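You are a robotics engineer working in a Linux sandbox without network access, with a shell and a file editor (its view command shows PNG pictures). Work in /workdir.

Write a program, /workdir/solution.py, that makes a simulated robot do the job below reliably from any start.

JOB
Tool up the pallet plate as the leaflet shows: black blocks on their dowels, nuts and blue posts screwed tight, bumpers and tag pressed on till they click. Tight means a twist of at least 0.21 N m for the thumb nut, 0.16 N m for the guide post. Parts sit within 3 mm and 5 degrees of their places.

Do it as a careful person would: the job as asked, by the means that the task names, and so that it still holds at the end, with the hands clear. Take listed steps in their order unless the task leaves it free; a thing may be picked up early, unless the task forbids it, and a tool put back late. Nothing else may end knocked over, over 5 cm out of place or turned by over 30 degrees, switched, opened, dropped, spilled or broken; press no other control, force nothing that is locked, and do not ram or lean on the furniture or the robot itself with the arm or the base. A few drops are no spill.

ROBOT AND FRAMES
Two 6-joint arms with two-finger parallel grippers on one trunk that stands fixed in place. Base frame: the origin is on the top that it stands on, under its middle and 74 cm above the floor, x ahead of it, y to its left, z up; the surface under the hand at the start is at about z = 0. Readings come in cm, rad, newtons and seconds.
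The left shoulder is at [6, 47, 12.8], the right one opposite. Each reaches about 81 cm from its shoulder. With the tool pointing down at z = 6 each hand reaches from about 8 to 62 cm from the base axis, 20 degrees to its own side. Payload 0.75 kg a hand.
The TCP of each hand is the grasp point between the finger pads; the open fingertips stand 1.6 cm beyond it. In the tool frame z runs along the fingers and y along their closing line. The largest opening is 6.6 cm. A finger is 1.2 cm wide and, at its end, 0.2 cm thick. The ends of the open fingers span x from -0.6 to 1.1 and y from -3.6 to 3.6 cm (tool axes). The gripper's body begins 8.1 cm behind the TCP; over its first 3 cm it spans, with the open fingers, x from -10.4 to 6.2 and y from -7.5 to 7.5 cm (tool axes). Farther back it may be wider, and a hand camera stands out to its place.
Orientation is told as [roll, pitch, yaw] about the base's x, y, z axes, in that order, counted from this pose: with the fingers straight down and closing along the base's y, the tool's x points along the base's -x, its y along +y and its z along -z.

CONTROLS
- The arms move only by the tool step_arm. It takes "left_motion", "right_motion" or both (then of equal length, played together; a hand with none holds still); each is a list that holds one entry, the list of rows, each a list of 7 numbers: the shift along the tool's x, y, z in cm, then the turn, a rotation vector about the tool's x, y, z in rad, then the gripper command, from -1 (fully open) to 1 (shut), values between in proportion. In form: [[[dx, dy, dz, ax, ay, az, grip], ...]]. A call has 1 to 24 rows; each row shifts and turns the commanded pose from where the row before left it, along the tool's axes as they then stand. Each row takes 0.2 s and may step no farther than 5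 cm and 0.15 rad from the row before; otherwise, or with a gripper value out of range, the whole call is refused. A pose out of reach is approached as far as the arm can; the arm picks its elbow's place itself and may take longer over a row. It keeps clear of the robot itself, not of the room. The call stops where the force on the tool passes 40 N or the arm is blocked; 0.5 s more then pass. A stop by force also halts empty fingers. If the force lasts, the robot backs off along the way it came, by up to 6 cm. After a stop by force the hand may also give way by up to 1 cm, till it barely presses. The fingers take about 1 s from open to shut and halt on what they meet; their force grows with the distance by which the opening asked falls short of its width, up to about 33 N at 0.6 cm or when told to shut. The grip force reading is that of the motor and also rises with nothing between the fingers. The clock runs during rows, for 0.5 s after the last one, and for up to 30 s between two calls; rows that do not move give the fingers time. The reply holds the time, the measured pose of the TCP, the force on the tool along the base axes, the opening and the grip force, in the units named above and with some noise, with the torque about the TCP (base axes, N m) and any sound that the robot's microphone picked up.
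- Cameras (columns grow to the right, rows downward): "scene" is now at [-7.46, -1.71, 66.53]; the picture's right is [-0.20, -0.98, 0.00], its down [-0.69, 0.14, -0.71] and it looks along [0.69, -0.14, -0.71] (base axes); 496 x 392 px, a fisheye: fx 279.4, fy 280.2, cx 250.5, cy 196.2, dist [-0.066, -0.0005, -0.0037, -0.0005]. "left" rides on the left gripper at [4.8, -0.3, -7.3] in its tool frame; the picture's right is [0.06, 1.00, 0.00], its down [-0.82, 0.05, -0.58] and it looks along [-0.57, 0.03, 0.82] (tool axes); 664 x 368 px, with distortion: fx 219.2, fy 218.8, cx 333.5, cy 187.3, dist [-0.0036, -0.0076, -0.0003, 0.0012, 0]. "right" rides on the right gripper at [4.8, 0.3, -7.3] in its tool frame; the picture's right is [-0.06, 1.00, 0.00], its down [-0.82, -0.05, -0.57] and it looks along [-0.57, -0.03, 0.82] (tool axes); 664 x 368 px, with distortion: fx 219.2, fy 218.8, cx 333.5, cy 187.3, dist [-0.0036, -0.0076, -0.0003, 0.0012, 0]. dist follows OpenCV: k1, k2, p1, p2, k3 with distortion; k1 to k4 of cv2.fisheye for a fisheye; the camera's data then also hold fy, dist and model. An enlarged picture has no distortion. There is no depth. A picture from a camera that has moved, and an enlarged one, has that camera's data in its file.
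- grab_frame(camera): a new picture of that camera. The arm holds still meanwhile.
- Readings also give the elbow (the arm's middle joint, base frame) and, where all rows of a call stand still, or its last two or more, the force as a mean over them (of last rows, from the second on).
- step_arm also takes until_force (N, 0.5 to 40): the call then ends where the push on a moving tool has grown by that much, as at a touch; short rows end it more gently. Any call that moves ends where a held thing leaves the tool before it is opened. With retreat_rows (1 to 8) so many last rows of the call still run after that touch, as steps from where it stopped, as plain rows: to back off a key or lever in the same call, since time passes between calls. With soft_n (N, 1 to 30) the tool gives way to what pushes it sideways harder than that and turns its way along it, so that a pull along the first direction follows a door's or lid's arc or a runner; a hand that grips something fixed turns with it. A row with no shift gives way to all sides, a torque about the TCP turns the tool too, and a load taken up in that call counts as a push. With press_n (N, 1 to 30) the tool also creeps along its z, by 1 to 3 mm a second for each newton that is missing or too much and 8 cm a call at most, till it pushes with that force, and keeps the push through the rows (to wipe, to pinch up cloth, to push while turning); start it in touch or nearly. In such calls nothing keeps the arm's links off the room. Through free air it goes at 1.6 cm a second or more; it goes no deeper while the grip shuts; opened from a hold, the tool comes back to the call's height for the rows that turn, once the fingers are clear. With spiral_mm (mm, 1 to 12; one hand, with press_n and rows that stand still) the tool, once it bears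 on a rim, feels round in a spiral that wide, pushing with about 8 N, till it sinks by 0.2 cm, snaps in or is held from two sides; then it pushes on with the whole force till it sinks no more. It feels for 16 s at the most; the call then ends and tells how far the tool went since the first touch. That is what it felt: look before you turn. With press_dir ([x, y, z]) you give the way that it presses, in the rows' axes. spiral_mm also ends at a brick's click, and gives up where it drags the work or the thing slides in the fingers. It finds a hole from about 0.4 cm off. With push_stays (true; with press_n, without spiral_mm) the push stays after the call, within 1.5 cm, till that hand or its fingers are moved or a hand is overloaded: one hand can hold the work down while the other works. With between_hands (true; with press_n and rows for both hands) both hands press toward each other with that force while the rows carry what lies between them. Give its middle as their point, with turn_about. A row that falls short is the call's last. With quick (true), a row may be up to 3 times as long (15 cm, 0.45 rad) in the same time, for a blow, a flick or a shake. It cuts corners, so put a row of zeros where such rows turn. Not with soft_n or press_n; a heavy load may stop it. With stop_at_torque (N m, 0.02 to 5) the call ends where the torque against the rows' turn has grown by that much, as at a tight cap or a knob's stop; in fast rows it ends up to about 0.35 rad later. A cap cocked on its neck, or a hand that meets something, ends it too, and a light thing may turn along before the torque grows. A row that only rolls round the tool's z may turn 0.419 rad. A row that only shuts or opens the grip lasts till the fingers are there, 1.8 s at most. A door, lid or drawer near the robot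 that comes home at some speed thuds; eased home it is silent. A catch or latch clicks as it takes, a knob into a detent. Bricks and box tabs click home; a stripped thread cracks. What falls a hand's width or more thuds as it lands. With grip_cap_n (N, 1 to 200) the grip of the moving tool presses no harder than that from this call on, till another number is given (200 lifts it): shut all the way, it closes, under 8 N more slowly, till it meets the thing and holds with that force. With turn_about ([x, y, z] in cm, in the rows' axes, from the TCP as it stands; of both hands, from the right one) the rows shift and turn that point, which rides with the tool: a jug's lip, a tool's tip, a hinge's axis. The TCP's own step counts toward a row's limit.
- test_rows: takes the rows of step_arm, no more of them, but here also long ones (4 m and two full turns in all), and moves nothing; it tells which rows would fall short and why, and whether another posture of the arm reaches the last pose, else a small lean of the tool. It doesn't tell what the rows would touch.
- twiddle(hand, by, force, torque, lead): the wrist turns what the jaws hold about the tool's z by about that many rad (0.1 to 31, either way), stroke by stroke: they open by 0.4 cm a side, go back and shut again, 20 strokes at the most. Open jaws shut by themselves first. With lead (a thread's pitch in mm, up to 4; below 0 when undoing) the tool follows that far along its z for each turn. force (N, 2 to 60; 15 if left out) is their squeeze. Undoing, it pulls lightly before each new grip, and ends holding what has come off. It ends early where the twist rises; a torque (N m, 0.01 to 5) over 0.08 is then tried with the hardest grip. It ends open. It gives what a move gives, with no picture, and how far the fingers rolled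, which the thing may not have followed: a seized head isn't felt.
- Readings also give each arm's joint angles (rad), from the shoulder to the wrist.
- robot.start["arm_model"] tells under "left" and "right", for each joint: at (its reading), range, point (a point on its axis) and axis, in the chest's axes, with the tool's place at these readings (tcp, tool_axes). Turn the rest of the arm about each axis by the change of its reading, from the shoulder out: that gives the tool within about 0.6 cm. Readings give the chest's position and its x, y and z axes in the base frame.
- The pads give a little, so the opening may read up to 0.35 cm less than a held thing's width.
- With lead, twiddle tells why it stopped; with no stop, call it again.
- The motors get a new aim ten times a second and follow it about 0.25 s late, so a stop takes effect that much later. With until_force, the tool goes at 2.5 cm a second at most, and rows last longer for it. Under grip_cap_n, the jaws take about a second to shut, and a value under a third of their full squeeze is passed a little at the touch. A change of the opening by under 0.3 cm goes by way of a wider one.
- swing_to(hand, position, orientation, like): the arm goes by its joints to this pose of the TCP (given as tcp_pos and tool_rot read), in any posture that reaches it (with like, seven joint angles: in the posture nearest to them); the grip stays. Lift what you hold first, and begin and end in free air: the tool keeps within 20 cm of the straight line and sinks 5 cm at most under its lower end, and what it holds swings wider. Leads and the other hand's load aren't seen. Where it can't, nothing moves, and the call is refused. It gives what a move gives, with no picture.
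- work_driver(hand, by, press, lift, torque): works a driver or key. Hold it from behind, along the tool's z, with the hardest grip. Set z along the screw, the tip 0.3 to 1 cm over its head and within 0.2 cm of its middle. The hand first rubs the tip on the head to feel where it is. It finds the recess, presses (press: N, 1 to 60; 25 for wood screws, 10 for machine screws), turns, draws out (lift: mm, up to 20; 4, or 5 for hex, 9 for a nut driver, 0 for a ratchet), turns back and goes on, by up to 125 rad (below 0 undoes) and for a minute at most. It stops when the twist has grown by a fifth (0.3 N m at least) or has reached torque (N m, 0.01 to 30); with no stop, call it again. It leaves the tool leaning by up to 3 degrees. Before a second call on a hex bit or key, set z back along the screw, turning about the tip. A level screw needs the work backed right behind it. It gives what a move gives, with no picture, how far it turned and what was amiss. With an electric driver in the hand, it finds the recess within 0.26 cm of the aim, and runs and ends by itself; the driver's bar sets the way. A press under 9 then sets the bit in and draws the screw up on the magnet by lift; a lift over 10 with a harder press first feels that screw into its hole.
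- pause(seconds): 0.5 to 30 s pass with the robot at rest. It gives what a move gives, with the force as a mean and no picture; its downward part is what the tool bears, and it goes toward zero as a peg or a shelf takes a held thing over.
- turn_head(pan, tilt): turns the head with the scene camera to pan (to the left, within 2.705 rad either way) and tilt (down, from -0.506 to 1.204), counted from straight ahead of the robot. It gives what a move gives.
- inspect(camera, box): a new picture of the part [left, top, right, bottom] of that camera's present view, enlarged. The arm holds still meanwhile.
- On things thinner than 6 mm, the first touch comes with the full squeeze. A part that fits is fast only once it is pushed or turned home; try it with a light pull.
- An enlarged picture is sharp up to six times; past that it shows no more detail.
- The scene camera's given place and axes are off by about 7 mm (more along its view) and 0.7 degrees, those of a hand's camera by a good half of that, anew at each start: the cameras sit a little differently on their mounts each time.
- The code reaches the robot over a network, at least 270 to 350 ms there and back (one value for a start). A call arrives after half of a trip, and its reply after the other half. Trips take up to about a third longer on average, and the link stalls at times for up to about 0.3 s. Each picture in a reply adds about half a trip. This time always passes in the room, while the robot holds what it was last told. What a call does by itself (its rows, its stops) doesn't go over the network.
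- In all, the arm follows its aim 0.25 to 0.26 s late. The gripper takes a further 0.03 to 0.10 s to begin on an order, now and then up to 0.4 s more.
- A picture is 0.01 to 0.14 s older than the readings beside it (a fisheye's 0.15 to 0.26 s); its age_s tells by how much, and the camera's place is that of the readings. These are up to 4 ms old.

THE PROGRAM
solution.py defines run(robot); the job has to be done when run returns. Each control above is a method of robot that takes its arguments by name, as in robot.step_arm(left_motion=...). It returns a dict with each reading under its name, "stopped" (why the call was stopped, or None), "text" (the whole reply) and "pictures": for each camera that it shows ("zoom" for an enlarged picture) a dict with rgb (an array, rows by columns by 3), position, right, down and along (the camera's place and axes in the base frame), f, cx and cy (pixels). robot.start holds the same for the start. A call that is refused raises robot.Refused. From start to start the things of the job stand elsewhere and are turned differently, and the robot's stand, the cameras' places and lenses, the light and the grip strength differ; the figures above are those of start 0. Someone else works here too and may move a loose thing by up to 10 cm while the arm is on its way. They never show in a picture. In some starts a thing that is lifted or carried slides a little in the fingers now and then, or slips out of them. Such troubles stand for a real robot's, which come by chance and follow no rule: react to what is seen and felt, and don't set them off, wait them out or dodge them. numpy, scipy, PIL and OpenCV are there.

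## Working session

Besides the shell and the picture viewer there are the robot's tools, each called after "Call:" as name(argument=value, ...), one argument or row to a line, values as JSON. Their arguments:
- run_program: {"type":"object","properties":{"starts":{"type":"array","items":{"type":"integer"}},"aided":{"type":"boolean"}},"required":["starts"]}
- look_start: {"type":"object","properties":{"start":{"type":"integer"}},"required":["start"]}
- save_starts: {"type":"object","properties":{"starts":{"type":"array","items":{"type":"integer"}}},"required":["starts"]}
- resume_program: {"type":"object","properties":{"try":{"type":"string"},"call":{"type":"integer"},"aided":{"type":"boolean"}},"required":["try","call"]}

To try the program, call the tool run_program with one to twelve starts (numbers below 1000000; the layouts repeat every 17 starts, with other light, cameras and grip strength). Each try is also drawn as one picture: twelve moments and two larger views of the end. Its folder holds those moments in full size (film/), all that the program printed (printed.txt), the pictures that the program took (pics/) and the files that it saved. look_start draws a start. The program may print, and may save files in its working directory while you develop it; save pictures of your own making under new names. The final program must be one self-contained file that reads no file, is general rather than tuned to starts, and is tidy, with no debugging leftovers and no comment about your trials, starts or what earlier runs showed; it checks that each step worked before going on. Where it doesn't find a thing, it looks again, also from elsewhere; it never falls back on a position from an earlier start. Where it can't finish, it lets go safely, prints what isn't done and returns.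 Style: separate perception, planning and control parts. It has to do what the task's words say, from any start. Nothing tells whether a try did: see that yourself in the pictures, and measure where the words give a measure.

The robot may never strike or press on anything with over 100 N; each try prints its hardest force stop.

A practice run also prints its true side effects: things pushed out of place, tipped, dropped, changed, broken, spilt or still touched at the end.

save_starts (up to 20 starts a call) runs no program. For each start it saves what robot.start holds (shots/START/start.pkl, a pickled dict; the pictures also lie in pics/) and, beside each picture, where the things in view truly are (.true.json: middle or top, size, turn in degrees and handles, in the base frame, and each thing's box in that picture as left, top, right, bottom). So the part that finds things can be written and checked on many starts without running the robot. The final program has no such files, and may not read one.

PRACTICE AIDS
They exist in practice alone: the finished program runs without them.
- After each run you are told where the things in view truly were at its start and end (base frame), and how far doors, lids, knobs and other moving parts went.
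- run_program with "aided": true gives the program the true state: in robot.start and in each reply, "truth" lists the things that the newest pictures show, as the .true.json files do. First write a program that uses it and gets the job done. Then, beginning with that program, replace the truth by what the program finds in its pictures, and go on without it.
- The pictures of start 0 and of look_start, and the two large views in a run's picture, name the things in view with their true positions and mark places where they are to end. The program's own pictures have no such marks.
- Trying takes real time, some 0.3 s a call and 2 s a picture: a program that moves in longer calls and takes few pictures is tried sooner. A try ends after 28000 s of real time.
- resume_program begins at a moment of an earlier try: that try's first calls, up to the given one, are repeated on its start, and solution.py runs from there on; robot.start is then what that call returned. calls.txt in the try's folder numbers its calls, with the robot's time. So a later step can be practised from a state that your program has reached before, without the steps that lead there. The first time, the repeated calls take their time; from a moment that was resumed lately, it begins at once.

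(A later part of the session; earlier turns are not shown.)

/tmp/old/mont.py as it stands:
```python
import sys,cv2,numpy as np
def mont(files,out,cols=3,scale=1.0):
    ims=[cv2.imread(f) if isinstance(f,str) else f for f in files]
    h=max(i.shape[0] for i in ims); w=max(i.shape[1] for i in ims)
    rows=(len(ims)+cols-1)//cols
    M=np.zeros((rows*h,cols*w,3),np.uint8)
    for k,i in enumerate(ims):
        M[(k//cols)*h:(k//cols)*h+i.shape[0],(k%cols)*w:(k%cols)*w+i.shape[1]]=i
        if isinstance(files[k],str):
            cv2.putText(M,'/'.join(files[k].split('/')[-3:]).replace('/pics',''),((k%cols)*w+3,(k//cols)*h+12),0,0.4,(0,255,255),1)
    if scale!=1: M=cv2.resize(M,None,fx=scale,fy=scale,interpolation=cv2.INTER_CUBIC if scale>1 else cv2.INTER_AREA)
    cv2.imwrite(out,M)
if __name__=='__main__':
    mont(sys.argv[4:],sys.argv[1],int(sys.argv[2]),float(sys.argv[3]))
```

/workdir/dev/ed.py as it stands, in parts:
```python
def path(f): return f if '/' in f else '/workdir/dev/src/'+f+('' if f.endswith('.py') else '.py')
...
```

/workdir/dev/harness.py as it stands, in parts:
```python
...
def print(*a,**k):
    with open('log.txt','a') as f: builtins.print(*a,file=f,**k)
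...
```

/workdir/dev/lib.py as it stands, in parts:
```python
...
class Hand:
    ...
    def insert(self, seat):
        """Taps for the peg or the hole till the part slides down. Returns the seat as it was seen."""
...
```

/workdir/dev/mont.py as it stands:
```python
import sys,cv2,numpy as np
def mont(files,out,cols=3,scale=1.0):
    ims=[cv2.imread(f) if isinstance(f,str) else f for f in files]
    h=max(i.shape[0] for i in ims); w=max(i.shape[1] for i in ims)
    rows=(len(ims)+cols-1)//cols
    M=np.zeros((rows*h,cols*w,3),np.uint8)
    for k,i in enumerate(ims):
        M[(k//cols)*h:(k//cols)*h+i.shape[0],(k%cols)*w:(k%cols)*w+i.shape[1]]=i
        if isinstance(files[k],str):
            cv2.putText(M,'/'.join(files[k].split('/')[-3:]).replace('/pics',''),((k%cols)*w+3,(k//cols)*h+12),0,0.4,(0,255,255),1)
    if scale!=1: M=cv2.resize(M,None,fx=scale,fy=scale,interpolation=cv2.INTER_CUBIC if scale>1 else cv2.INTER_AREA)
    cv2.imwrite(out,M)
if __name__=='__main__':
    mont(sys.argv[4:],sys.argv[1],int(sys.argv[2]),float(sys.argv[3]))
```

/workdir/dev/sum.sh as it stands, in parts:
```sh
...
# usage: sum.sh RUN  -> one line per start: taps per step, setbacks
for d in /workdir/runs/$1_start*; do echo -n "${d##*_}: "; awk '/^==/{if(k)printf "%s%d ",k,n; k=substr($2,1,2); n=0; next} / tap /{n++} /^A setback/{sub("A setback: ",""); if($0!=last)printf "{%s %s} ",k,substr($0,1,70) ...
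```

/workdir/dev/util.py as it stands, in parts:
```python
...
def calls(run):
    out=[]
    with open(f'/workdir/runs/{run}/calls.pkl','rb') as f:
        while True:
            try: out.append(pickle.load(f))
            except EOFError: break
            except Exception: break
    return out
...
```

```bash
cd /workdir; for s in 12 38; do echo "#### $s"; grep -vE "^ +(sink|\?|track|grasp|tap)|#[0-9]+ (held|plate|target)" runs/026_start$s/log.txt | sed 's/np.float64//g' | cut -c1-330 | awk '/^==/{p=1} p' | head -90; done
```

```text
#### 12
== tag [22.297 -4.691  1.2  ] t 82.8
   fetch tag [((0, 0), array([ 3.4, 10.8,  0. ]))] 1.09 1.09
  #9 measure tag score 0.86 n 139 moved [-0.5 -0.4  2.8] [ 0. -0. -0.]
   [58 test_rows t=None]  every row is in reach
   plan left tag [ 3.5 10.9  0.3] 1.09 1.23 [0.15 0.26 1.87 0.   0.   1.05] barred 0
  #10 measure tag score 0.80 n 153 moved [-1.2  0.1  0.9] [0. 0. 0.]
   [72 step_arm t=125.9]  heard: thud
DROP tag from [26.4  7.7 10.2]
A setback: it has left the fingers.
  #12 examine tag score 0.79 n 112 moved [-0.   0.1  0.1] [-0.  0.  0.]
  #13 examine tag score 0.79 n 134 moved [-0.  -0.   0.1] [-0.  -0.1 -0. ]
  #14 examine tag score 0.83 n 134 moved [-0.  -0.  -0.1] [ 0.1  0.  -0. ]
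   examined tag [((0, 2), (-0.0), 191, (0.75)), ((0, 2), (0.0), 191, (0.75)), ((0, 0), (0.0), 105, (0.44)), ((0, 0), (0.0), 104, (0.44)), ((0, 1), (-1.0), -22, (0.08)), ((0, 0), (2.2), -26, (0.16)), ((0, 0), (-0.9), -26, (0.16)), ((0, 1), (2.6), -36, (0.11)), ((0, 1), (-1.5), -54, (0.08)), ((0, 1), (0.3), -61, (0.04)), ((0, 1), 
   fetch tag [((0, 2), array([27.5,  7.4,  1.1]))] 1.29 1.29
  #16 measure tag score 0.80 n 116 moved [ 0.3 -0.3  0.4] [0.1 0.  0. ]
   [89 test_rows t=None]  every row is in reach
   plan left tag [27.6  7.4  1.1] 1.29 1.39 [-0.9   0.    1.52 -1.    0.    2.98] barred 0
  #17 measure tag score 0.91 n 140 moved [-0.9 -1.7  2.3] [-0.1 -0.  -0. ]
   [102 step_arm t=195.2]  stopped in row 13: the force on the tool passed its limit at 40 N (the readings are from after the stop); RESET
A setback: the arm was stopped in row 13 (left hand): the force on the tool passed its limit at 40 N (the readings are from after the stop); the commanded pose is now the measured one.
   [104 step_arm t=198.0]  stopped in row 3: the force on the tool passed its limit at 48 N (the readings are from after the stop); RESET
A setback: the arm was stopped in row 3 (left hand): the force on the tool passed its limit at 48 N (the readings are from after the stop); the commanded pose is now the measured one.
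   [106 step_arm t=200.9]  stopped in row 3: the force on the tool passed its limit at 47 N (the readings are from after the stop); RESET
A setback: the arm was stopped in row 3 (left hand): the force on the tool passed its limit at 47 N (the readings are from after the stop); the commanded pose is now the measured one.
   [108 step_arm t=203.6]  stopped in row 3: the force on the tool passed its limit at 59 N (the readings are from after the stop); RESET
A setback: the arm was stopped in row 3 (left hand): the force on the tool passed its limit at 59 N (the readings are from after the stop); the commanded pose is now the measured one.
   [110 step_arm t=206.4]  stopped in row 3: the force on the tool passed its limit at 48 N (the readings are from after the stop); RESET
A setback: the arm was stopped in row 3 (left hand): the force on the tool passed its limit at 48 N (the readings are from after the stop); the commanded pose is now the measured one.
   [112 step_arm t=209.4]  stopped in row 4: the force on the tool passed its limit at 46 N (the readings are from after the stop); RESET
A setback: the arm was stopped in row 4 (left hand): the force on the tool passed its limit at 46 N (the readings are from after the stop); the commanded pose is now the measured one.
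   [114 step_arm t=212.1]  stopped in row 4: the force on the tool passed its limit at 42 N (the readings are from after the stop); RESET
A setback: the arm was stopped in row 4 (left hand): the force on the tool passed its limit at 42 N (the readings are from after the stop); the commanded pose is now the measured one.
   [116 step_arm t=214.9]  stopped in row 4: the force on the tool passed its limit at 40 N (the readings are from after the stop); RESET
A setback: the arm was stopped in row 4 (left hand): the force on the tool passed its limit at 40 N (the readings are from after the stop); the commanded pose is now the measured one.
  #20 examine tag score 0.69 n 156 moved [ 0.  0. -0.] [-0.1 -0.   0.1]
  #21 examine tag score 0.78 n 140 moved [ 0. -0.  0.] [-0. -0.  0.]
  #22 examine tag score 0.70 n 143 moved [ 0. -0.  0.] [-0.1 -0.   0. ]
   examined tag [((0, 1), (-1.1), 187, (0.67)), ((0, 1), (-1.1), 186, (0.66)), ((0, 1), (-1.1), 186, (0.66)), ((0, 1), (-1.1), 186, (0.66)), ((0, 1), (2.1), 109, (0.42)), ((0, 1), (2.1), 109, (0.41)), ((0, 1), (2.1), 109, (0.41)), ((0, 1), (2.1), 108, (0.41)), ((0, 2), (0.0), -5, (0.11)), ((0, 0), (0.0), -20, (0.12)), ((0, 0), (
   fetch tag [((0, 1), array([11.3,  8.1,  0.1]))] 1.28 1.28
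  #24 measure tag score 0.73 n 134 moved [ 0.5 -0.4 -1.1] [-0.  -0.  -1.3]
   [143 test_rows t=None]  every row is in reach
   plan left tag [11.5  7.9 -0.1] 1.28 1.18 [1.22 0.   2.09 0.   0.6  0.  ] barred 0
  #25 measure tag score 0.68 n 158 moved [-1.9  1.6  2.6] [-0. -0.  0.]
   [155 step_arm t=297.9]  left hand out of reach, approached as far as the arm can: row 24 (row 24: the arm can't take that pose from this posture; short by 2.2 cm and 0.087 rad)
   [156 step_arm t=299.0]  left hand out of reach, approached as far as the arm can: row 1 (row 1: the arm can't take that pose from this posture; short by 1.4 cm and 0.07 rad)
   REFUSED swing_to it found no way there; nothing moved
   [159 step_arm t=303.0]  left hand out of reach, approached as far as the arm can: row 3 (row 3: the arm can't take that pose from this posture; short by 0.4 cm and 0.0 rad)
   [160 step_arm t=304.1]  left hand out of reach, approached as far as the arm can: row 1 (row 1: the arm can't take that pose from this posture; short by 0.5 cm and 0.052 rad)
   [161 step_arm t=305.3]  left hand out of reach, approached as far as the arm can: row 1 (row 1: the arm can't take that pose from this posture; short by 0.5 cm and 0.052 rad)
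   [162 step_arm t=306.4]  left hand out of reach, approached as far as the arm can: row 1 (row 1: the arm can't take that pose from this posture; short by 0.4 cm and 0.052 rad)
   [163 step_arm t=307.6]  left hand out of reach, approached as far as the arm can: row 1 (row 1: the arm can't take that pose from this posture; short by 0.4 cm and 0.035 rad)
   [164 step_arm t=308.7]  left hand out of reach, approached as far as the arm can: row 1 (row 1: the arm can't take that pose from this posture; short by 0.5 cm and 0.035 rad)
A setback: something is in the way where it was to be set down.
   [170 step_arm t=316.6]  left hand out of reach, approached as far as the arm can: row 3 (row 3: the arm can't take that pose from this posture; short by 0.5 cm and 0.0 rad)
UNDONE ['tag', 'bumper', 'bumper', 'bumper', 'bumper', 'long bar', 'short bar', 'nut', 'nut', 'pin', 'pin', 'low block', 'low block', 'tall block', 'post', 'post'] t 340.4 cpu 61
#### 38
== tag [22.072  5.031  1.2  ] t 81.3
   fetch tag [((0, 0), array([42.9, 50.7,  0. ]))] 2.14 2.14
  #9 measure tag score 0.79 n 145 moved [0.2 0.4 0.2] [ 0.  -0.1  0. ]
   [58 test_rows t=None]  every row is in reach
   plan left tag [42.7 50.3  0. ] 2.14 2.14 [0.3  0.   1.87 0.   0.   0.  ] barred 0
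  #10 measure tag score 0.77 n 159 moved [ 0.1 -0.3  1. ] [ 0.1 -0.1  0. ]
DROP tag from [32.6 12.9  6.3]
A setback: it has left the fingers.
  #12 examine tag score 0.69 n 145 moved [ 0.  -0.  -0.1] [-0. -0. -0.]
  #13 examine tag score 0.67 n 156 moved [-0.  -0.   0.1] [ 0.  -0.2 -0. ]
  #14 examine tag score 0.75 n 156 moved [-0. -0. -0.] [ 0.   0.1 -0. ]
   examined tag [((0, 0), (-0.0), 185, (0.6)), ((0, 0), (-0.0), 185, (0.6)), ((0, 2), (-0.0), 85, (0.45)), ((0, 2), (0.0), 84, (0.45)), ((0, 1), (-0.7), -14, (0.14)), ((0, 1), (3.0), -21, (0.17)), ((0, 1), (-3.1), -23, (0.09)), ((0, 1), (2.6), -35, (0.11)), ((0, 1), (2.5), -46, (0.1)), ((0, 1), (-2.3), -105, (0.01)), ((0, 0), (0
   fetch tag [((0, 0), array([33.6, 14.9,  1.2]))] 0.96 0.96
  #16 measure tag score 0.77 n 151 moved [ 0.3 -0.4  0. ] [0. 0. 0.]
   [87 test_rows t=None]  every row is in reach
   plan left tag [33.6 14.9  1.2] 0.96 1.01 [-0.   -0.54  1.91  0.24  0.24 -1.56] barred 0
  #17 measure tag score 0.85 n 150 moved [0.5 0.2 1.4] [-0.1  0.1 -0. ]
   [122 step_arm t=199.6]  heard: snap
== bumper [38.651 22.104  1.2  ] t 207.2
   fetch bumper [((0, 0), array([ 24.9, -26.9,   0. ])), ((0, 0), array([ 11.9, -37.1,   0. ])), ((0, 0), array([ 20.1, -32.5,   0. ])), ((0, 0), array([ 44.6, -33.8,   0. ]))] -inf 2.1
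   relay
  #26 measure bumper score 0.83 n 164 moved [-0.1  0.2  0.9] [ 0.1 -0.1 -0. ]
   [134 test_rows t=None]  every row is in reach
   plan right bumper [ 24.8 -26.5   0.1] 2.1 2.1 [0.08 0.29 2.05 0.   0.   1.31] barred 0
  #27 measure bumper score 0.74 n 177 moved [ 0.4 -1.1  0.9] [ 0.2 -0.1 -0. ]
   fetch bumper [((0, 0), array([12.9,  7.9,  0. ])), ((0, 0), array([ 11.9, -37.1,   0. ])), ((0, 0), array([ 20. , -32.2,   0. ])), ((0, 0), array([ 44.6, -33.8,   0. ]))] 2.14 2.14
  #31 measure bumper score 0.86 n 164 moved [ 0.2 -0.   0.7] [-0.1 -0.  -0. ]
   [161 test_rows t=None]  every row is in reach
   plan left bumper [12.9  7.9  0.1] 2.14 2.14 [-0.   -0.3   2.05  0.    0.   -1.57] barred 0
  #32 measure bumper score 0.65 n 177 moved [-0.3  0.6  1.4] [-0.1  0.  -0. ]
DROP bumper from [24.  10.8  3.7]
A setback: it has left the fingers.
  #34 examine bumper score 0.33 n 167 moved [ 0.1 -0.3 -0.6] [ 0. -0.  0.]
  #35 examine bumper score 0.24 n 46 moved [-0.6  0.1 -0. ] [ 0. -0.  0.]
  #36 examine bumper score 0.14 n 151 moved [0. 0. 0.] [ 0. -0.  0.]
   examined bumper [((0, 2), (0.0), -45, (0.05)), ((0, 2), (0.0), -58, (0.06)), ((0, 1), (0.5), -77, (0.01)), ((0, 0), (0.0), -90, (0.04)), ((0, 1), (1.0), -92, (0.05)), ((0, 1), (-2.3), -102, (0.02)), ((0, 1), (-2.6), -105, (0.02)), ((0, 1), (0.3), -115, (0.03)), ((0, 1), (-2.5), -115, (0.01)), ((0, 0), (-0.0), -119, (0.0)), ((
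   seek ['bumper'] [] 314.9
   sought [] 325.3
  #38 examine bumper score 0.64 n 162 moved [-0.   0.   0.1] [ 0. -0.  0.]
  #39 examine bumper score 0.64 n 190 moved [-0.2 -0.  -0.3] [-0.   0.1 -0. ]
  #40 examine bumper score 0.67 n 179 moved [ 0.  0. -0.] [-0.   0.2 -0. ]
   examined bumper [((0, 1), (-2.9), 187, (0.48)), ((0, 1), (-2.9), 186, (0.49)), ((0, 1), (0.2), 90, (0.19)), ((0, 1), (0.2), 88, (0.17)), ((0, 1), (0.2), 88, (0.17)), ((0, 0), (-0.0), 11, (0.12)), ((0, 2), (-0.0), -2, (0.07)), ((0, 2), (-0.0), -3, (0.07)), ((0, 1), (1.8), -30, (0.11)), ((0, 0), (0.0), -34, (0.08)), ((0, 2), (3
   fetch bumper [((0, 1), array([17.8, 12.4, -0.1]))] -0.12 0.82
  #42 measure bumper score 0.67 n 160 moved [-0.4 -0.2 -0.9] [-0.   0.1  2.1]
   [205 test_rows t=None]  left hand would fall short: row 6, 7, 8 (row 6: the arm would meet the robot's body; short by 0.5 cm and 0.017 rad; another posture of the arm reaches the last pose)
   plan left bumper [17.5 12.4 -0.2] -0.12 -0.07 [0.9  0.   1.55 0.   0.65 0.  ] barred 0
  #43 measure bumper score 0.62 n 180 moved [ 2.  -1.7  3.7] [-0.1  0.3  0.2]
   [218 step_arm t=385.8]  left hand out of reach, approached as far as the arm can: row 10 (row 10: the arm can't take that pose from this posture; short by 0.9 cm and 0.105 rad)
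  #46 examine bumper score 0.84 n 178 moved [-0.   0.   0.1] [-0.1  0.  -0. ]
  #47 examine bumper score 0.73 n 179 moved [-0.  0.  0.] [-0.1  0.  -0. ]
  #48 examine bumper score 0.75 n 171 moved [ 0.   0.  -0.1] [ 0. -0. -0.]
   examined bumper [((0, 0), (-0.0), 248, (0.66)), ((0, 0), (-1.6), 248, (0.66)), ((0, 0), (1.6), 248, (0.66)), ((0, 0), (-0.0), 248, (0.66)), ((0, 2), (0.0), 138, (0.46)), ((0, 2), (0.0), 83, (0.37)), ((0, 1), (-1.8), 27, (0.22)), ((0, 1), (-1.6), 25, (0.19)), ((0, 1), (-1.6), 18, (0.17)), ((0, 1), (-1.3), -14, (0.14)), ((0, 1)
   fetch bumper [((0, 0), array([ 11.9, -37.1,   0. ])), ((0, 0), array([ 20. , -32.2,   0. ])), ((0, 0), array([ 44.6, -33.8,   0. ])), ((0, 0), array([13.2,  8.2,  0.1]))] 2.14 2.14
  #50 measure bumper score 0.87 n 164 moved [ 0.3 -0.3 -0.5] [-0.1 -0.  -0. ]
   [241 test_rows t=None]  every row is in reach
   plan left bumper [13.1  8.1  0. ] 2.14 2.14 [ 0.08 -0.29  2.05  0.    0.   -1.31] barred 0
  #51 measure bumper score 0.67 n 177 moved [-0.5  1.   1.7] [-0.1 -0.   0. ]
   [267 step_arm t=468.5]  heard: snap
== bumper [21.752 22.285  1.2  ] t 475.0
   fetch bumper [((0, 0), array([ 11.9, -37.1,   0. ])), ((0, 0), array([ 20. , -32.2,   0. ])), ((0, 0), array([ 44.6, -33.8,   0. ]))] -inf 1.46
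   relay
  #58 measure bumper score 0.79 n 164 moved [0.1 0.3 1.4] [ 0.1 -0.1  0. ]
   [277 test_rows t=None]  every row is in reach
   plan right bumper [ 44.4 -33.3   0.1] 1.46 1.92 [ 0.41 -0.11  2.08  0.02  0.15 -0.26] barred 0
  #59 measure bumper score 0.81 n 175 moved [-0.2 -0.1  1.4] [ 0.1 -0.2  0. ]
   fetch bumper [((0, 0), array([ 11.9, -37.1,   0. ])), ((0, 0), array([ 20. , -32.2,   0. ])), ((0, 0), array([13. ,  8.3,  0. ]))] 2.14 2.14
  #63 measure bumper score 0.85 n 164 moved [0.2 0.  0.8] [-0.1 -0.  -0. ]
   [305 test_rows t=None]  every row is in reach
   plan left bumper [12.9  8.4  0.1] 2.14 2.14 [-0.21  0.21  2.05  0.    0.    2.36] barred 0
  #64 measure bumper score 0.67 n 177 moved [-0.4  0.3  1.2] [-0.1  0.   0. ]
DROP bumper from [20.7 19.   4.3]
A setback: it has left the fingers.
  #66 examine bumper score 0.33 n 174 moved [ 0.2 -0.3 -0.8] [-0.  0. -0.]
  #67 examine bumper score 0.27 n 191 moved [-0.3 -0.   0.5] [ 0. -0.  0.]
  #68 examine bumper score 0.22 n 190 moved [ 0.1 -0.   0.2] [-0.   0.   0.4]
   examined bumper [((0, 1), (-3.1), -21, (0.05)), ((0, 2), (0.0), -28, (0.08)), ((0, 1), (3.1), -28, (0.03)), ((0, 1), (0.0), -33, (0.06)), ((0, 1), (-0.0), -51, (0.02)), ((0, 1), (3.1), -61, (0.01)), ((0, 1), (-0.0), -75, (0.02)), ((0, 0), (0.0), -78, (0.04)), ((0, 2), (-0.0), -85, (0.05)), ((0, 0), (-0.0), -97, (0.04)), ((0, 
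   seek ['bumper'] [] 582.4
   sought [] 609.1
  #74 examine bumper score 0.36 n 137 moved [-0.2  0.4  1. ] [-0.   0.  -0.3]
  #75 examine bumper score 0.49 n 148 moved [-0.1 -0.  -0.1] [-0. -0. -0.]
  #76 examine bumper score 0.28 n 156 moved [-0.1 -0.1  0.3] [ 0. -0.  0.]
   examined bumper [((0, 2), (0.1), 12, (0.19)), ((0, 1), (0.2), -3, (0.22)), ((0, 1), (0.1), -7, (0.14)), ((0, 1), (-1.6), -18, (0.12)), ((0, 1), (-2.7), -30, (0.2)), ((0, 1), (-1.7), -39, (0.14)), ((0, 1), (-1.5), -40, (0.15)), ((0, 2), (-0.0), -41, (0.11)), ((0, 0), (0.0), -64, (0.1)), ((0, 0), (-3.1), -64, (0.1)), ((0, 0), (
   seek ['bumper'] [] 631.0
   sought ['bumper'] 1196.9
   seek ['bumper'] [('pin', array([48., 39., -0.])), ('pin', array([48., 35., -0.])), ('pin', array([21., 13., -0.]))] 1196.9
   sought [] 1211.1
  #202 examine bumper score 0.59 n 158 moved [-0.  -0.   0.1] [-0.  0. -0.]
  #203 examine bumper score 0.63 n 154 moved [0. 0. 0.] [-0. -0.  0.]
  #204 examine bumper score 0.81 n 177 moved [ 0. -0.  0.] [-0.  -0.2  0. ]
   examined bumper [((0, 0), (-3.0), 180, (0.49)), ((0, 0), (0.1), 180, (0.49)), ((0, 0), (0.0), 83, (0.27)), ((0, 0), (0.0), 81, (0.27)), ((0, 2), (0.0), 21, (0.17)), ((0, 2), (0.0), 12, (0.15)), ((0, 1), (-0.1), -1, (0.15)), ((0, 1), (-1.7), -41, (0.14)), ((0, 1), (0.2), -43, (0.13)), ((0, 1), (-2.0), -43, (0.09)), ((0, 1), (-
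```

```bash
cd /workdir; for s in 8 11; do echo "#### $s"; grep -vE "^ +(sink|\?|track|grasp|tap)|#[0-9]+ (held|plate|target|measure|examine)|every row is in reach" runs/026_start$s/log.txt | sed 's/np.float64//g' | cut -c1-230 | awk '/^==/{p=1} p' | head -70; done; cat dev/util.py | head -40; cat dev/src/50_kin.py
```

```text
#### 8
== tag [15.958 -4.931  1.2  ] t 98.9
   fetch tag [((0, 0), array([ 9.6, 24.6,  0. ]))] 2.15 2.15
   plan left tag [ 9.1 25.   0. ] 2.15 2.14 [ 0.08 -0.29  1.87  0.    0.   -1.31] barred 0
DROP tag from [11.  16.5  4. ]
A setback: it has left the fingers.
   seek ['tag'] [] 138.6
   sought [] 145.5
   examined tag [((0, 2), (0.0), 217, (0.82)), ((0, 2), (-3.1), 217, (0.82)), ((0, 2), (0.0), 216, (0.82)), ((0, 2), (0.0), 216, (0.82)), ((0, 0), (0.0), 118, (0.47)), ((0, 0), (0.0), 118, (0.47)), ((0, 1), (1.9), -15, (0.11)), ((
   fetch tag [((0, 2), array([10.6, 21.4, -0.1]))] 1.54 1.54
   plan left tag [10.5 21.5 -0.1] 1.54 1.53 [ 0.44  0.75  1.57 -0.31  0.54  1.01] barred 0
   examined tag [((0, 1), (-1.1), 174, (0.63)), ((0, 1), (-1.1), 173, (0.63)), ((0, 1), (-1.1), 173, (0.63)), ((0, 1), (2.1), 92, (0.37)), ((0, 1), (2.1), 91, (0.36)), ((0, 1), (2.1), 90, (0.36)), ((0, 1), (2.1), 81, (0.31)), ((0,
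   fetch tag [((0, 1), array([25. , -4.2,  1. ]))] 1.37 1.37
   plan right tag [25.  -4.3  1. ] 1.37 1.37 [0.86 0.   2.41 1.3  0.   2.86] barred 0
   examined tag [((0, 0), (-0.8), 207, (0.64)), ((0, 0), (2.4), 207, (0.64)), ((0, 0), (0.0), 206, (0.64)), ((0, 0), (0.0), 206, (0.64)), ((0, 2), (-0.0), 96, (0.43)), ((0, 2), (-0.0), 96, (0.43)), ((0, 1), (3.1), -19, (0.09)), ((
   fetch tag [((0, 0), array([16.9,  6.3,  1.2]))] 1.63 1.63
   plan left tag [16.9  6.3  1.2] 1.63 1.61 [0.26 0.15 1.87 0.   0.   0.52] barred 0
   [204 step_arm t=376.6]  heard: snap
== bumper [32.21  12.454  1.2  ] t 383.4
   fetch bumper [((0, 0), array([ 20. , -27.9,   0. ])), ((0, 0), array([ 38.6, -14.9,   0. ])), ((0, 0), array([ 30.2, -51.5,   0. ])), ((0, 0), array([  5.2, -30. ,   0. ]))] -0.7 2.14
   relay
   plan right bumper [ 30.1 -51.4  -0.1] 2.14 2.14 [0.3  0.   2.05 0.   0.   0.  ] barred 0
   fetch bumper [((0, 0), array([17. ,  5.9,  1.2]))] 1.7 1.7
   plan left bumper [17.1  5.9  1.3] 1.7 1.79 [ 0.26 -0.15  2.05  0.    0.   -0.52] barred 0
DROP bumper from [22.2  7.4  6.5]
A setback: it has left the fingers.
   examined bumper [((0, 2), (0.0), -47, (0.0)), ((0, 2), (0.0), -47, (0.01)), ((0, 0), (-0.0), -66, (0.02)), ((0, 0), (-0.0), -80, (0.01)), ((0, 1), (0.4), -83, (0.03)), ((0, 1), (0.2), -84, (0.01)), ((0, 1), (0.3), -86, (0.01)),
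   seek ['bumper'] [] 498.0
   sought [] 508.2
   examined bumper [((0, 0), (0.0), 213, (0.58)), ((0, 0), (-3.1), 212, (0.58)), ((0, 0), (0.0), 212, (0.58)), ((0, 0), (0.0), 212, (0.58)), ((0, 2), (-0.0), 124, (0.46)), ((0, 2), (-0.0), 79, (0.36)), ((0, 1), (0.1), 35, (0.2)), 
   fetch bumper [((0, 0), array([ 20. , -27.9,   0. ])), ((0, 0), array([ 38.6, -14.9,   0. ])), ((0, 0), array([  5.2, -30. ,   0. ])), ((0, 0), array([22.1, 16.6,  0.1]))] 1.81 1.81
   plan left bumper [22.1 16.6  0. ] 1.81 1.82 [-0.   -0.3   2.05  0.    0.   -1.57] barred 0
   [313 step_arm t=579.7]  heard: snap
== bumper [15.311 12.315  1.2  ] t 586.4
   fetch bumper [((0, 0), array([ 20. , -27.9,   0. ])), ((0, 0), array([ 38.6, -14.9,   0. ])), ((0, 0), array([  5.2, -30. ,   0. ]))] -0.68 2.14
   relay
   plan right bumper [  5.2 -30.7  -0. ] 2.14 2.14 [0.   0.3  2.05 0.   0.   1.57] barred 0
   fetch bumper [((0, 0), array([17.1,  6.1,  1.2]))] 1.7 1.7
   plan left bumper [17.   6.1  1.3] 1.7 1.84 [0.21 0.21 2.05 0.   0.   0.79] barred 0
DROP bumper from [16.   9.4  4.2]
A setback: it has left the fingers.
   examined bumper [((0, 0), (-0.0), 192, (0.55)), ((0, 0), (0.0), 133, (0.39)), ((0, 2), (0.0), 117, (0.43)), ((0, 0), (-2.1), 53, (0.22)), ((0, 0), (1.0), 53, (0.22)), ((0, 2), (-0.0), 4, (0.19)), ((0, 1), (-1.5), -5, (0.14)), (
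   fetch bumper [((0, 0), array([16. ,  8.8,  1.3]))] 0.66 0.66
   plan left bumper [16.1  8.8  1.3] 0.66 0.68 [ 0.29 -0.08  2.05  0.    0.   -0.26] barred 0
   [406 step_arm t=766.7]  heard: snap
UNDONE ['bumper', 'bumper', 'long bar', 'short bar', 'nut', 'nut', 'pin', 'pin', 'low block', 'low block', 'tall block', 'post', 'post'] t 778.7 cpu 140
#### 11
== tag [21.879  5.688  1.2  ] t 162.0
   fetch tag [((0, 0), array([29. , 40.6,  0. ]))] 2.15 2.15
   plan left tag [28.8 40.5  0. ] 2.15 2.15 [ 0.29 -0.08  1.87  0.    0.   -0.26] barred 0
DROP tag from [22.4  5.9  4.4]
A setback: it has left the fingers.
   examined tag [((0, 1), (3.1), -51, (0.04)), ((0, 1), (3.1), -70, (0.02)), ((0, 2), (0.0), -71, (0.03)), ((0, 1), (0.0), -79, (0.09)), ((0, 1), (-0.0), -80, (0.08)), ((0, 0), (-0.0), -82, (0.02)), ((0, 2), (0.0), -83, (0.06)), (
   seek ['tag'] [] 217.5
   sought [] 225.8
   examined tag [((0, 2), (-3.1), 183, (0.73)), ((0, 2), (0.0), 183, (0.73)), ((0, 2), (0.0), 183, (0.73)), ((0, 2), (0.0), 183, (0.73)), ((0, 0), (0.0), 99, (0.44)), ((0, 0), (0.0), 98, (0.44)), ((0, 1), (2.0), -39, (0.13)), ((0,
   fetch tag [((0, 2), array([23.2, 10.8,  1.1]))] 1.28 1.28
   plan left tag [23.3 10.8  1.1] 1.28 1.27 [0.95 0.   1.43 0.   0.75 0.  ] barred 0
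   examined tag [((0, 1), (-0.0), 185, (0.6)), ((0, 1), (-0.0), 184, (0.6)), ((0, 1), (-0.0), 172, (0.58)), ((0, 1), (-0.0), 172, (0.58)), ((0, 1), (-0.0), 172, (0.58)), ((0, 1), (-3.1), 113, (0.38)), ((0, 1), (-3.1), 103, (0.37))
   fetch tag [((0, 1), array([10.8, 16. , -0.1]))] 1.88 1.88
   plan left tag [11.1 16.  -0.2] 1.88 1.82 [1.25 0.   2.04 0.   0.65 0.  ] barred 0
   [211 step_arm t=358.0]  left hand out of reach, approached as far as the arm can: row 16 (row 16: the arm can't take that pose from this posture; short by 0.4 cm and 0.035 rad)
   REFUSED swing_to it found no way there; nothing moved
   [224 step_arm t=372.6]  left hand out of reach, approached as far as the arm can: row 1 (row 1: the arm can't take that pose from this posture; short by 1.4 cm and 0.105 rad)
   [225 step_arm t=373.8]  left hand out of reach, approached as far as the arm can: row 2 (row 2: the arm can't take that pose from this posture; short by 0.7 cm and 0.0 rad)
   [226 step_arm t=375.5]  left hand out of reach, approached as far as the arm can: row 1 (row 1: the arm can't take that pose from this posture; short by 0.3 cm and 0.017 rad)
   examined tag [((0, 0), (0.0), -16, (0.23)), ((0, 0), (1.8), -17, (0.23)), ((0, 0), (-1.3), -17, (0.23)), ((0, 2), (0.0), -44, (0.1)), ((0, 0), (0.0), -69, (0.09)), ((0, 2), (0.0), -82, (0.01)), ((0, 1), (1.7), -85, (0.01)), ((0
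   seek ['tag'] [] 391.7
   [236 step_arm t=394.7]  stopped in row 6: the arm was blocked (hand on something outside); RESET
A setback: the arm was stopped in row 6 (left hand): the arm was blocked (hand on something outside); the commanded pose is now the measured one.
   seek ['tag'] [] 394.7
   sought [] 403.4
   examined tag [((0, 0), (0.0), 186, (0.65)), ((0, 0), (-3.1), 186, (0.65)), ((0, 0), (0.0), 186, (0.65)), ((0, 0), (0.0), 186, (0.65)), ((0, 2), (0.0), 81, (0.44)), ((0, 2), (0.0), 81, (0.44)), ((0, 1), (-1.4), -53, (0.08)), ((0
   fetch tag [((0, 0), array([13.6,  6.4,  0. ]))] 2.14 2.14
   plan left tag [13.7  6.5  0. ] 2.14 2.14 [ 0.08 -0.29  1.87  0.    0.   -1.31] barred 0
   [279 step_arm t=467.5]  heard: snap
== bumper [38.016 23.18   1.2  ] t 474.9
   fetch bumper [((0, 0), array([ 19.7, -19.5,   0. ])), ((0, 0), array([ 15.8, -11.4,   0. ])), ((0, 0), array([ 14.4, -36.7,   0. ])), ((0, 0), array([ 44.2, -29.1,   0. ]))] 1.18 1.18
   plan left bumper [ 15.8 -11.2  -0.1] 1.18 1.18 [-0.03  0.03  2.08 -0.18 -0.43 -0.77] barred 0
DROP bumper from [34.7  9.   3.6]
A setback: it has left the fingers.
   examined bumper [((0, 2), (0.0), -73, (0.01)), ((0, 0), (0.0), -76, (0.07)), ((0, 1), (-2.8), -81, (0.05)), ((0, 1), (0.3), -82, (0.01)), ((0, 2), (-0.0), -84, (0.09)), ((0, 0), (-0.0), -86, (0.0)), ((0, 1), (0.3), -89, (0.0)),
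   seek ['bumper'] [] 539.0
   sought [] 549.5
   examined bumper [((0, 1), (-1.2), 190, (0.48)), ((0, 1), (-1.2), 189, (0.48)), ((0, 1), (-1.2), 189, (0.48)), ((0, 1), (-1.2), 189, (0.47)), ((0, 1), (2.0), 112, (0.3)), ((0, 1), (2.0), 112, (0.3)), ((0, 2), (0.0), 5, (0.17)), 
   fetch bumper [((0, 1), array([35.1,  4.6,  1. ]))] -1.01 1.12
   relay
   plan left bumper [35.2  4.6  1. ] 1.12 1.1 [0.   0.3  1.87 0.   0.   1.57] barred 0
   fetch bumper [((0, 1), array([ 7., 10.,  0.]))] 1.03 1.03
   plan right bumper [ 6.9  9.9 -0.2] 1.03 0.9 [0.51 0.   1.92 1.3  0.   2.86] barred 0
A setback: it is not where it was seen.
   seek ['bumper'] [] 632.8
   sought [] 642.8
   examined bumper [((0, 1), (-0.6), 170, (0.42)), ((0, 1), (-0.6), 169, (0.42)), ((0, 1), (-0.6), 168, (0.44)), ((0, 1), (2.6), 99, (0.28)), ((0, 1), (2.6), 82, (0.24)), ((0, 0), (0.0), 12, (0.18)), ((0, 2), (0.0), 6, (0.18)), ((
   fetch bumper [((0, 1), array([-2.2, 12.4, -0.1]))] -inf 1.7
   relay
   plan left bumper [-2.1 12.5  0. ] 1.7 1.7 [ 0.    0.42  1.9  -0.12  0.12  1.57] barred 0
   fetch bumper [((0, 1), array([11., 16.,  0.]))] 1.94 1.94
   plan left bumper [11.  15.9 -0.2] 1.94 1.87 [0.9  0.   1.55 0.   0.65 0.  ] barred 0
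   [416 step_arm t=757.1]  left hand out of reach, approached as far as the arm can: row 16 (row 16: the arm can't take that pose from this posture; short by 0.7 cm and 0.105 rad)
   REFUSED swing_to it found no way there; nothing moved
A setback: something is in the way where it was to be set down.
   examined bumper [((0, 0), (-0.0), 211, (0.62)), ((0, 0), (1.3), 211, (0.62)), ((0, 0), (-1.8), 211, (0.62)), ((0, 0), (-0.0), 210, (0.62)), ((0, 2), (-0.0), 110, (0.44)), ((0, 2), (-0.0), 31, (0.26)), ((0, 1), (-3.1), 0, (0.1))
   fetch bumper [((0, 0), array([ 19.9, -19.2,   0. ])), ((0, 0), array([ 14.4, -36.7,   0. ])), ((0, 0), array([ 44.2, -29.1,   0. ])), ((0, 0), array([13. , 14.3,  0. ]))] 2.14 2.14
   plan left bumper [13.2 14.3  0. ] 2.14 2.14 [ 0.08 -0.29  2.05  0.    0.   -1.31] barred 0
   [477 step_arm t=857.0]  heard: snap
== bumper [21.118 22.929  1.2  ] t 863.3
   fetch bumper [((0, 0), array([ 19.9, -19.2,   0. ])), ((0, 0), array([ 14.4, -36.7,   0. ])), ((0, 0), array([ 44.2, -29.1,   0. ]))] 0.53 0.53
   plan left bumper [ 19.9 -19.2  -0.2] 0.53 0.49 [-0.04  0.15  2.06 -0.39 -0.51 -1.27] barred 0
DROP bumper from [28.3 -1.5  4. ]
A setback: it has left the fingers.
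   examined bumper [((0, 1), (2.5), -94, (0.0)), ((0, 2), (0.0), -99, (0.0)), ((0, 2), (0.0), -103, (0.02)), ((0, 1), (2.6), -105, (0.06)), ((0, 1), (2.6), -106, (0.05)), ((0, 1), (-0.5), -109, (0.02)), ((0, 0), (-0.0), -113, (0.0
   seek ['bumper'] [] 931.8
   sought [] 940.4
   examined bumper [((0, 1), (-2.3), 202, (0.53)), ((0, 1), (-2.3), 201, (0.52)), ((0, 1), (-2.3), 201, (0.52)), ((0, 1), (0.8), 120, (0.33)), ((0, 1), (0.8), 109, (0.3)), ((0, 1), (0.8), 107, (0.3)), ((0, 2), (-0.0), 50, (0.22)),
   fetch bumper [((0, 1), array([32.8, -1.1,  1. ]))] 0.88 0.88
   plan right bumper [32.8 -1.3  1. ] 0.88 0.84 [0.9  0.   1.55 0.   0.65 0.  ] barred 0
import pickle,numpy as np,cv2,sys,glob
sys.path.insert(0,'/workdir/dev')
from mont import mont
np.set_printoptions(precision=3,suppress=True,linewidth=170)
def bgr(p): return np.ascontiguousarray(p['rgb'][:,:,::-1])
def load(run): return pickle.load(open(f'/workdir/runs/{run}/log.pkl','rb'))
def draw(view,shape,pose,img=None,scale=2,color=(0,255,0),others=(),crop=None):
    import lib
    if img is None: img=cv2.resize(np.ascontiguousarray(view.rgb[:,:,::-1]),None,fx=scale,fy=scale,interpolation=cv2.INTER_CUBIC)
    e=lib.Edges(view,shape,pose,others,2)
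    a=e.match(pose,0.8)[2] if len(e.points) else []
    for p,s in zip(e.pixels,a):
        x,y=np.round((p+0.5)*scale-0.5).astype(int)
        c=color if s>0.3 else (0,0,255)
        if scale>=3: cv2.circle(img,(int(x),int(y)),1,c,-1)
        else: img[y,x]=c
    return img
def calls(run):
    out=[]
    with open(f'/workdir/runs/{run}/calls.pkl','rb') as f:
        while True:
            try: out.append(pickle.load(f))
            except EOFError: break
            except Exception: break
    return out
def pic(c,key=None):
    r=c[2] if isinstance(c,tuple) else c
    p=dict(r['pictures'][key or list(r['pictures'])[0]]); p['rgb']=cv2.imdecode(p['rgb'],1); return p
def plot(series,size=(330,260),title=''):
    img=np.full((size[1],size[0],3),255,np.uint8)
    allx=np.concatenate([np.asarray(s[0],float) for s in series]); ally=np.concatenate([np.asarray(s[1],float) for s in series])
    x0,x1,y0,y1=allx.min(),allx.max()+1e-9,ally.min(),ally.max()+1e-9
    cols=[(200,0,0),(0,0,220),(0,150,0),(0,140,220),(150,0,150),(100,100,100)]
    def P(x,y): return np.c_[30+(np.asarray(x)-x0)/(x1-x0)*(size[0]-40),size[1]-20-(np.asarray(y)-y0)/(y1-y0)*(size[1]-40)].round().astype(np.int32)
    if y0<0<y1: p=P([x0,x1],[0,0]); cv2.line(img,tuple(map(int,p[0])),tuple(map(int,p[1])),(200,200,200))
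    for k,s in enumerate(series):
        p=P(s[0],s[1])
        if len(s)<3: cv2.polylines(img,[p],False,cols[k%6],1,cv2.LINE_AA)
        for q in p: cv2.circle(img,tuple(map(int,q)),2,cols[k%6],-1)
    for t,o in (('%.3g'%y1,(0,20)),('%.3g'%y0,(0,size[1]-20)),('%.3g'%x0,(30,size[1]-4)),('%.3g'%x1,(size[0]-40,size[1]-4)),(title,(80,12))):


# ======================================================================================
# Planning: the arm's kinematics
# ======================================================================================

class Chain:
    """The six joints of one arm, from the model that the robot tells."""

    JOINTS = [0, 1, 3, 4, 5, 6]
    STRAIGHTEST = 0.5

    def __init__(self, model, chest):
        self.at = np.array(model["at"])[self.JOINTS]
        self.range = np.array(model["range"])[self.JOINTS]
        self.points = apply(chest, model["point"])[self.JOINTS]
        self.axes = unit(np.array(model["axis"])[self.JOINTS] @ chest[:3, :3].T)
        tool = pose_of(model["tcp"], Rotation.from_matrix(np.transpose(model["tool_axes"])).as_rotvec())
        self.tool = chest @ tool
        self.shoulder = self.points[1]
        self.handedness = np.where([1, 0, 0, 1, 0, 1], np.sign(self.axes[0, 2]), 1)

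    def frames(self, joints):
        """The tool's pose, and each joint's point and axis."""
        motion = np.eye(4)
        points, axes = np.empty((6, 3)), np.empty((6, 3))
        for k, angle in enumerate(joints - self.at):
            points[k], axes[k] = apply(motion, self.points[k]), motion[:3, :3] @ self.axes[k]
            turn = pose_of(turn=self.axes[k] * angle)
            turn[:3, 3] = self.points[k] - turn[:3, :3] @ self.points[k]
            motion = motion @ turn
        return motion @ self.tool, points, axes

    def forward(self, joints):
        return self.frames(joints)[0]

    def jacobian(self, joints):
        tool, points, axes = self.frames(joints)
        return np.c_[cross(axes, tool[:3, 3] - points), axes].T

    def solve(self, pose, joints):
        """The joint angles near `joints` that reach the pose, or None."""
        weights = np.array([1, 1, 1, 20, 20, 20])
        for _ in range(25):
            tool, points, axes = self.frames(joints)
            error = np.append(pose[:3, 3] - tool[:3, 3], twist_of(pose @ inverse(tool))[3:]) * weights
            if np.abs(error).max() < 2e-3:
                return joints
            rates = np.hstack([cross(axes, tool[:3, 3] - points), axes]) * weights
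            step = np.linalg.solve(rates @ rates.T + 0.05 * np.eye(6), rates @ error)
            joints = joints + step / max(1, np.abs(step).max() / 0.5)
        return None

    def leverage(self, joints):
        """Gravity's pull on shoulder and elbow, 1 at a middling reach."""
        points = self.frames(joints)[1]
        elbow, wrist = (np.linalg.norm(points[k, :2] - points[1, :2]) for k in (2, 4))
        return np.array([(wrist + 0.6 * elbow) / 54, (wrist - elbow) / 30])
```

```bash
cd /workdir; cat > /tmp/t.py <<'EOF'
import sys; sys.path.insert(0,'dev')
from util import *
def show(run,a,b,hand):
    C=calls(run); print('##',run)
    for i in range(a,b):
        n,kw,r=C[i]
        if hand+'_joint angles' in r: print(i,n,len(kw.get(hand+'_motion',[[]])[0]),r['t'],np.array(r[hand+'_joint angles'])[[0,1,3,4,5,6]].round(2),np.array(r[hand+'_tcp_pos']).round(1),np.array(r[hand+'_tool_rot']).round(2),r[hand+'_contact_force'],r[hand+'_width'],(r['stopped'] or '')[:30])
        else: print(i,n,r.get('refused',''))
show('026_start12',98,106,'left'); show('026_start12',152,160,'left'); show('026_start11',208,216,'left'); show('026_start11',222,237,'left'); show('026_start38',215,221,'left')
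EOF
python3 /tmp/t.py
```

```text
## 026_start12
98 step_arm 1 182.0 [ 1.36  0.4   1.86 -0.8   0.94 -1.26] [26.2  8.   2.8] [-0.02  0.63  3.14] [-1.9, 1.1, 5.6] 4.27 
99 step_arm 1 183.4 [ 1.36  0.4   1.86 -0.81  0.94 -1.25] [26.3  8.   2.8] [-0.02  0.64 -3.14] [-1.1, 4.1, 3.5] 2.89 
100 step_arm 5 185.3 [ 1.36  0.36  1.84 -0.78  0.99 -1.31] [26.3  8.   5.1] [-0.02  0.64 -3.14] [-0.6, -1.7, -5.7] 2.89 
101 inspect 
102 step_arm 24 195.2 [ 1.65  0.24  2.37 -1.87  0.82 -0.91] [17.   7.3  4.9] [-0.53  0.98  1.8 ] [0.6, -0.6, -1.3] 2.89 stopped in row 13 (left hand):
103 step_arm 1 196.3 [ 1.65  0.24  2.37 -1.87  0.82 -0.91] [17.   7.3  4.9] [-0.53  0.98  1.8 ] [-0.2, 0.6, -0.9] 2.89 
104 step_arm 8 198.0 [ 1.66  0.24  2.39 -1.92  0.86 -0.86] [16.6  7.3  5.6] [-0.57  1.02  1.75] [1.3, 0.4, -0.2] 2.89 stopped in row 3 (left hand): 
105 step_arm 1 199.1 [ 1.66  0.24  2.39 -1.92  0.86 -0.86] [16.6  7.4  5.5] [-0.57  1.02  1.75] [-0.3, 1.1, -1.4] 2.89 
## 026_start12
152 step_arm 1 286.9 [1.34 0.7  1.32 0.22 1.7  0.23] [10.9  6.9  2.8] [-0.08  0.61 -1.1 ] [-0.3, 3.7, 3.0] 2.9 
153 step_arm 5 288.8 [1.34 0.66 1.29 0.22 1.76 0.24] [11.   6.8  5.2] [-0.08  0.61 -1.1 ] [0.8, 0.4, -5.4] 2.9 
154 inspect 
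155 step_arm 24 297.9 [ 1.37  0.1   2.21 -0.02  0.06  0.08] [15.   2.9  7.5] [-0.06 -0.77 -1.29] [1.3, -0.2, 4.1] 2.9 
156 step_arm 2 299.0 [ 1.37  0.1   2.22 -0.07  0.05  0.13] [15.   2.9  7.4] [-0.06 -0.78 -1.29] [0.3, -1.0, 4.6] 2.9 
157 inspect 
158 swing_to it found no way there; nothing moved
159 step_arm 1 301.4 [ 1.37  0.11  2.22 -0.16  0.04  0.21] [15.   2.9  7.2] [-0.04 -0.78 -1.3 ] [-0.2, 0.0, 3.6] 2.9 
## 026_start11
208 step_arm 1 349.6 [1.07 0.33 2.01 0.53 1.25 0.79] [11.9 16.1  2.2] [0.1  0.62 0.04] [2.3, -2.7, 4.5] 2.91 
209 step_arm 5 351.4 [1.07 0.27 1.99 0.51 1.31 0.84] [12.1 16.   4.7] [0.1  0.62 0.05] [0.7, 1.0, -5.7] 2.91 
210 inspect 
211 step_arm 20 358.0 [ 1.31  0.04  2.35  0.48  0.09 -0.38] [15.4  8.   5. ] [-0.12 -0.66 -1.18] [3.1, -0.3, 3.3] 2.91 
212 inspect 
213 swing_to it found no way there; nothing moved
214 step_arm 1 360.0 [ 1.32  0.04  2.35  0.52  0.08 -0.42] [15.3  8.   4.8] [-0.12 -0.66 -1.18] [1.2, 0.3, 2.4] 2.91 
215 step_arm 4 361.6 [ 1.32  0.07  2.37  0.9   0.05 -0.79] [15.2  8.2  3.7] [-0.12 -0.66 -1.18] [2.6, -0.5, 2.2] 2.91 
## 026_start11
222 step_arm 1 369.3 [ 1.33  0.12  2.4  -0.37 -0.08  0.49] [14.9  8.4  2.1] [-0.13 -0.68 -1.18] [-1.7, -0.1, 3.1] 2.91 
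223 step_arm 1 370.5 [ 1.32  0.12  2.41 -0.7  -0.08  0.79] [14.6  8.7  1.7] [-0.12 -0.66 -1.21] [1.2, -1.0, 2.1] 2.91 
224 step_arm 1 371.6 [ 1.32  0.12  2.41 -0.69 -0.08  0.78] [14.6  8.7  1.7] [-0.12 -0.67 -1.22] [-0.7, 0.9, 6.0] 2.91 
225 step_arm 5 372.6 [ 1.33  0.12  2.4  -0.69 -0.06  0.79] [14.6  8.8  1.6] [-0.12 -0.65 -1.2 ] [0.7, -3.3, 0.2] 2.91 
226 step_arm 5 373.8 [ 1.34  0.1   2.4  -0.87 -0.04  0.98] [14.5  9.   2. ] [-0.11 -0.65 -1.2 ] [1.8, -2.7, -3.2] 4.2 
227 step_arm 18 375.5 [ 1.34  0.1   2.4  -0.91 -0.03  1.01] [14.6  9.   2. ] [-0.1  -0.65 -1.2 ] [-0.6, 3.1, 0.1] 6.6 
228 step_arm 1 376.5 [ 1.34  0.1   2.4  -0.91 -0.03  1.01] [14.6  8.9  2. ] [-0.1  -0.65 -1.2 ] [-0.7, 1.8, -0.5] 6.6 
229 inspect 
230 step_arm 13 381.2 [ 1.52  0.1   2.33 -1.13  0.11  2.74] [10.   6.4  3.7] [-0.67 -0.05  0.15] [1.0, 7.2, 2.7] 6.6 
231 step_arm 1 382.2 [ 1.52  0.1   2.33 -1.13  0.11  2.75] [10.   6.4  3.7] [-0.67 -0.05  0.15] [0.8, 7.8, 2.6] 6.6 
232 inspect 
233 step_arm 24 389.1 [ 1.18  0.11  2.28  0.92  0.17 -2.35] [19.6  7.4  4.3] [ 0.64 -0.19 -2.71] [-5.4, 3.9, 0.6] 6.6 
234 step_arm 4 390.7 [ 1.18  0.11  2.27  0.99  0.22 -2.79] [18.4  7.3  4.2] [ 0.65 -0.   -3.05] [-18.9, 12.2, 9.5] 6.6 
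235 step_arm 1 391.7 [ 1.18  0.12  2.27  0.99  0.22 -2.79] [18.4  7.3  4.2] [ 0.65 -0.   -3.05] [-19.2, 11.2, 8.7] 6.61 
236 inspect 
## 026_start38
215 step_arm 1 377.6 [ 1.63  0.37  1.99 -0.79  1.11 -0.88] [16.5 11.3  2.1] [ 0.    0.71 -3.  ] [-1.2, 0.0, 5.6] 1.89 
216 step_arm 5 379.5 [ 1.63  0.32  1.97 -0.76  1.16 -0.93] [16.5 11.2  4.5] [ 0.    0.7  -2.99] [-0.2, -0.3, -6.7] 1.89 
217 inspect 
218 step_arm 23 385.8 [ 1.4   0.05  2.39  0.26  0.07 -1.82] [12.4  8.7  3.7] [ 0.64 -0.02 -2.97] [-0.1, -7.5, -3.0] 1.89 
219 inspect 
220 swing_to 0 389.9 [ 1.32  0.1   2.53  2.54  0.42 -2.83] [11.2  8.8  3.2] [ 0.07 -0.89 -1.7 ] [-1.3, -1.2, 4.7] 1.89 
```

```bash
cd /workdir; python3 dev/mont.py view/a.png 3 0.7 runs/026_start38/fit074.jpg runs/026_start38/fit075.jpg runs/026_start38/fit076.jpg runs/026_start38/fit202.jpg runs/026_start38/fit203.jpg runs/026_start38/fit204.jpg; cat > /tmp/t.py <<'EOF'
import sys; sys.path.insert(0,'dev')
from util import *
import glob
J=[]
for run in sorted(glob.glob('runs/023_*')):
    for n,kw,r in calls(run.split('/')[1]):
        for h in ('left','right'):
            if h+'_motion' in kw and h+'_joint angles' in r: J.append(np.array(r[h+'_joint angles'])[[0,1,3,4,5,6]])
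J=np.array(J); print(len(J)); print(np.percentile(J[:,4],[0,0.1,0.5,1,2,5,50,100])); print(np.percentile(np.abs(J[:,3]),[50,90,99,99.9,100]))
print(J[np.argsort(J[:,4])[:300:20]])
EOF
python3 /tmp/t.py; grep -n "examined" runs/026_start38/log.txt | tail -3 | sed 's/np.float64//g' | rev | cut -c1-60 | rev;  grep -vE "^ +(sink|\?|track|grasp|tap)|#[0-9]+ (held|plate|target)" runs/026_start38/log.txt | tail -12 | cut -c1-200
```

```text
7366
[0.093 0.274 0.553 0.646 0.738 0.817 1.236 1.946]
[0.04  0.223 0.845 1.153 1.197]
[[ 1.677  0.056  2.417  0.867  0.093 -0.867]
 [ 1.288  0.351  2.018  1.093  0.393  1.571]
 [ 1.056  0.113  2.187  0.325  0.559  2.443]
 [ 0.857  0.188  2.103 -0.251  0.623 -2.196]
 [ 1.068  0.065  2.162  0.29   0.653  2.492]
 [ 0.977 -0.103  2.299  0.316  0.698  2.393]
 [ 1.428 -0.061  2.578 -1.178  0.71   2.152]
 [ 0.024 -0.166  2.529  0.01   0.735  0.073]
 [ 1.279 -0.007  2.246 -0.586  0.75   1.332]
 [ 0.024 -0.176  2.52   0.01   0.763  0.073]
 [ 0.902 -0.377  2.716 -0.04   0.775  0.129]
 [ 0.642 -0.257  2.618 -0.01   0.78   0.059]
 [ 1.265 -0.278  2.634 -0.059  0.789  0.11 ]
 [ 1.1    0.152  2.112 -0.387  0.794 -1.754]
 [ 0.604 -0.22   2.569  0.058  0.799  1.482]]
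   relay
  #206 measure bumper score 0.88 n 170 moved [-0.1  0.3  0.5] [ 0.1 -0.1  0. ]
   [642 test_rows t=None]  every row is in reach
   plan right bumper [ 20.1 -32.1   0.1] 1.75 1.75 [ 0.    0.54  2.09 -0.24  0.24  1.56] barred 0
  #207 measure bumper score 0.89 n 167 moved [ 0.  -2.1  1.1] [ 0.3 -0.1  0. ]
   fetch bumper [((0, 0), array([ 11.9, -36.6,   0. ])), ((0, 0), array([12.9,  8.1,  0. ])), ((0, 0), array([19.3, 16.2,  0.7]))] 2.14 2.14
  #211 measure bumper score 0.85 n 164 moved [ 0.4 -0.2  1.4] [-0.1  0.  -0. ]
   [671 test_rows t=None]  every row is in reach
   plan left bumper [12.9  8.2  0.1] 2.14 2.14 [ 0.08 -0.29  2.05  0.    0.   -1.31] barred 0
  #212 measure bumper score 0.69 n 177 moved [-0.8  1.2  1. ] [-0.1 -0.   0. ]
   [696 step_arm t=1349.8]  heard: snap
UNDONE ['bumper', 'bumper', 'long bar', 'short bar', 'nut', 'nut', 'pin', 'pin', 'low block', 'low block', 'tall block', 'post', 'post'] t 1363.1 cpu 248bash: rev: command not found
bash: rev: command not found
```

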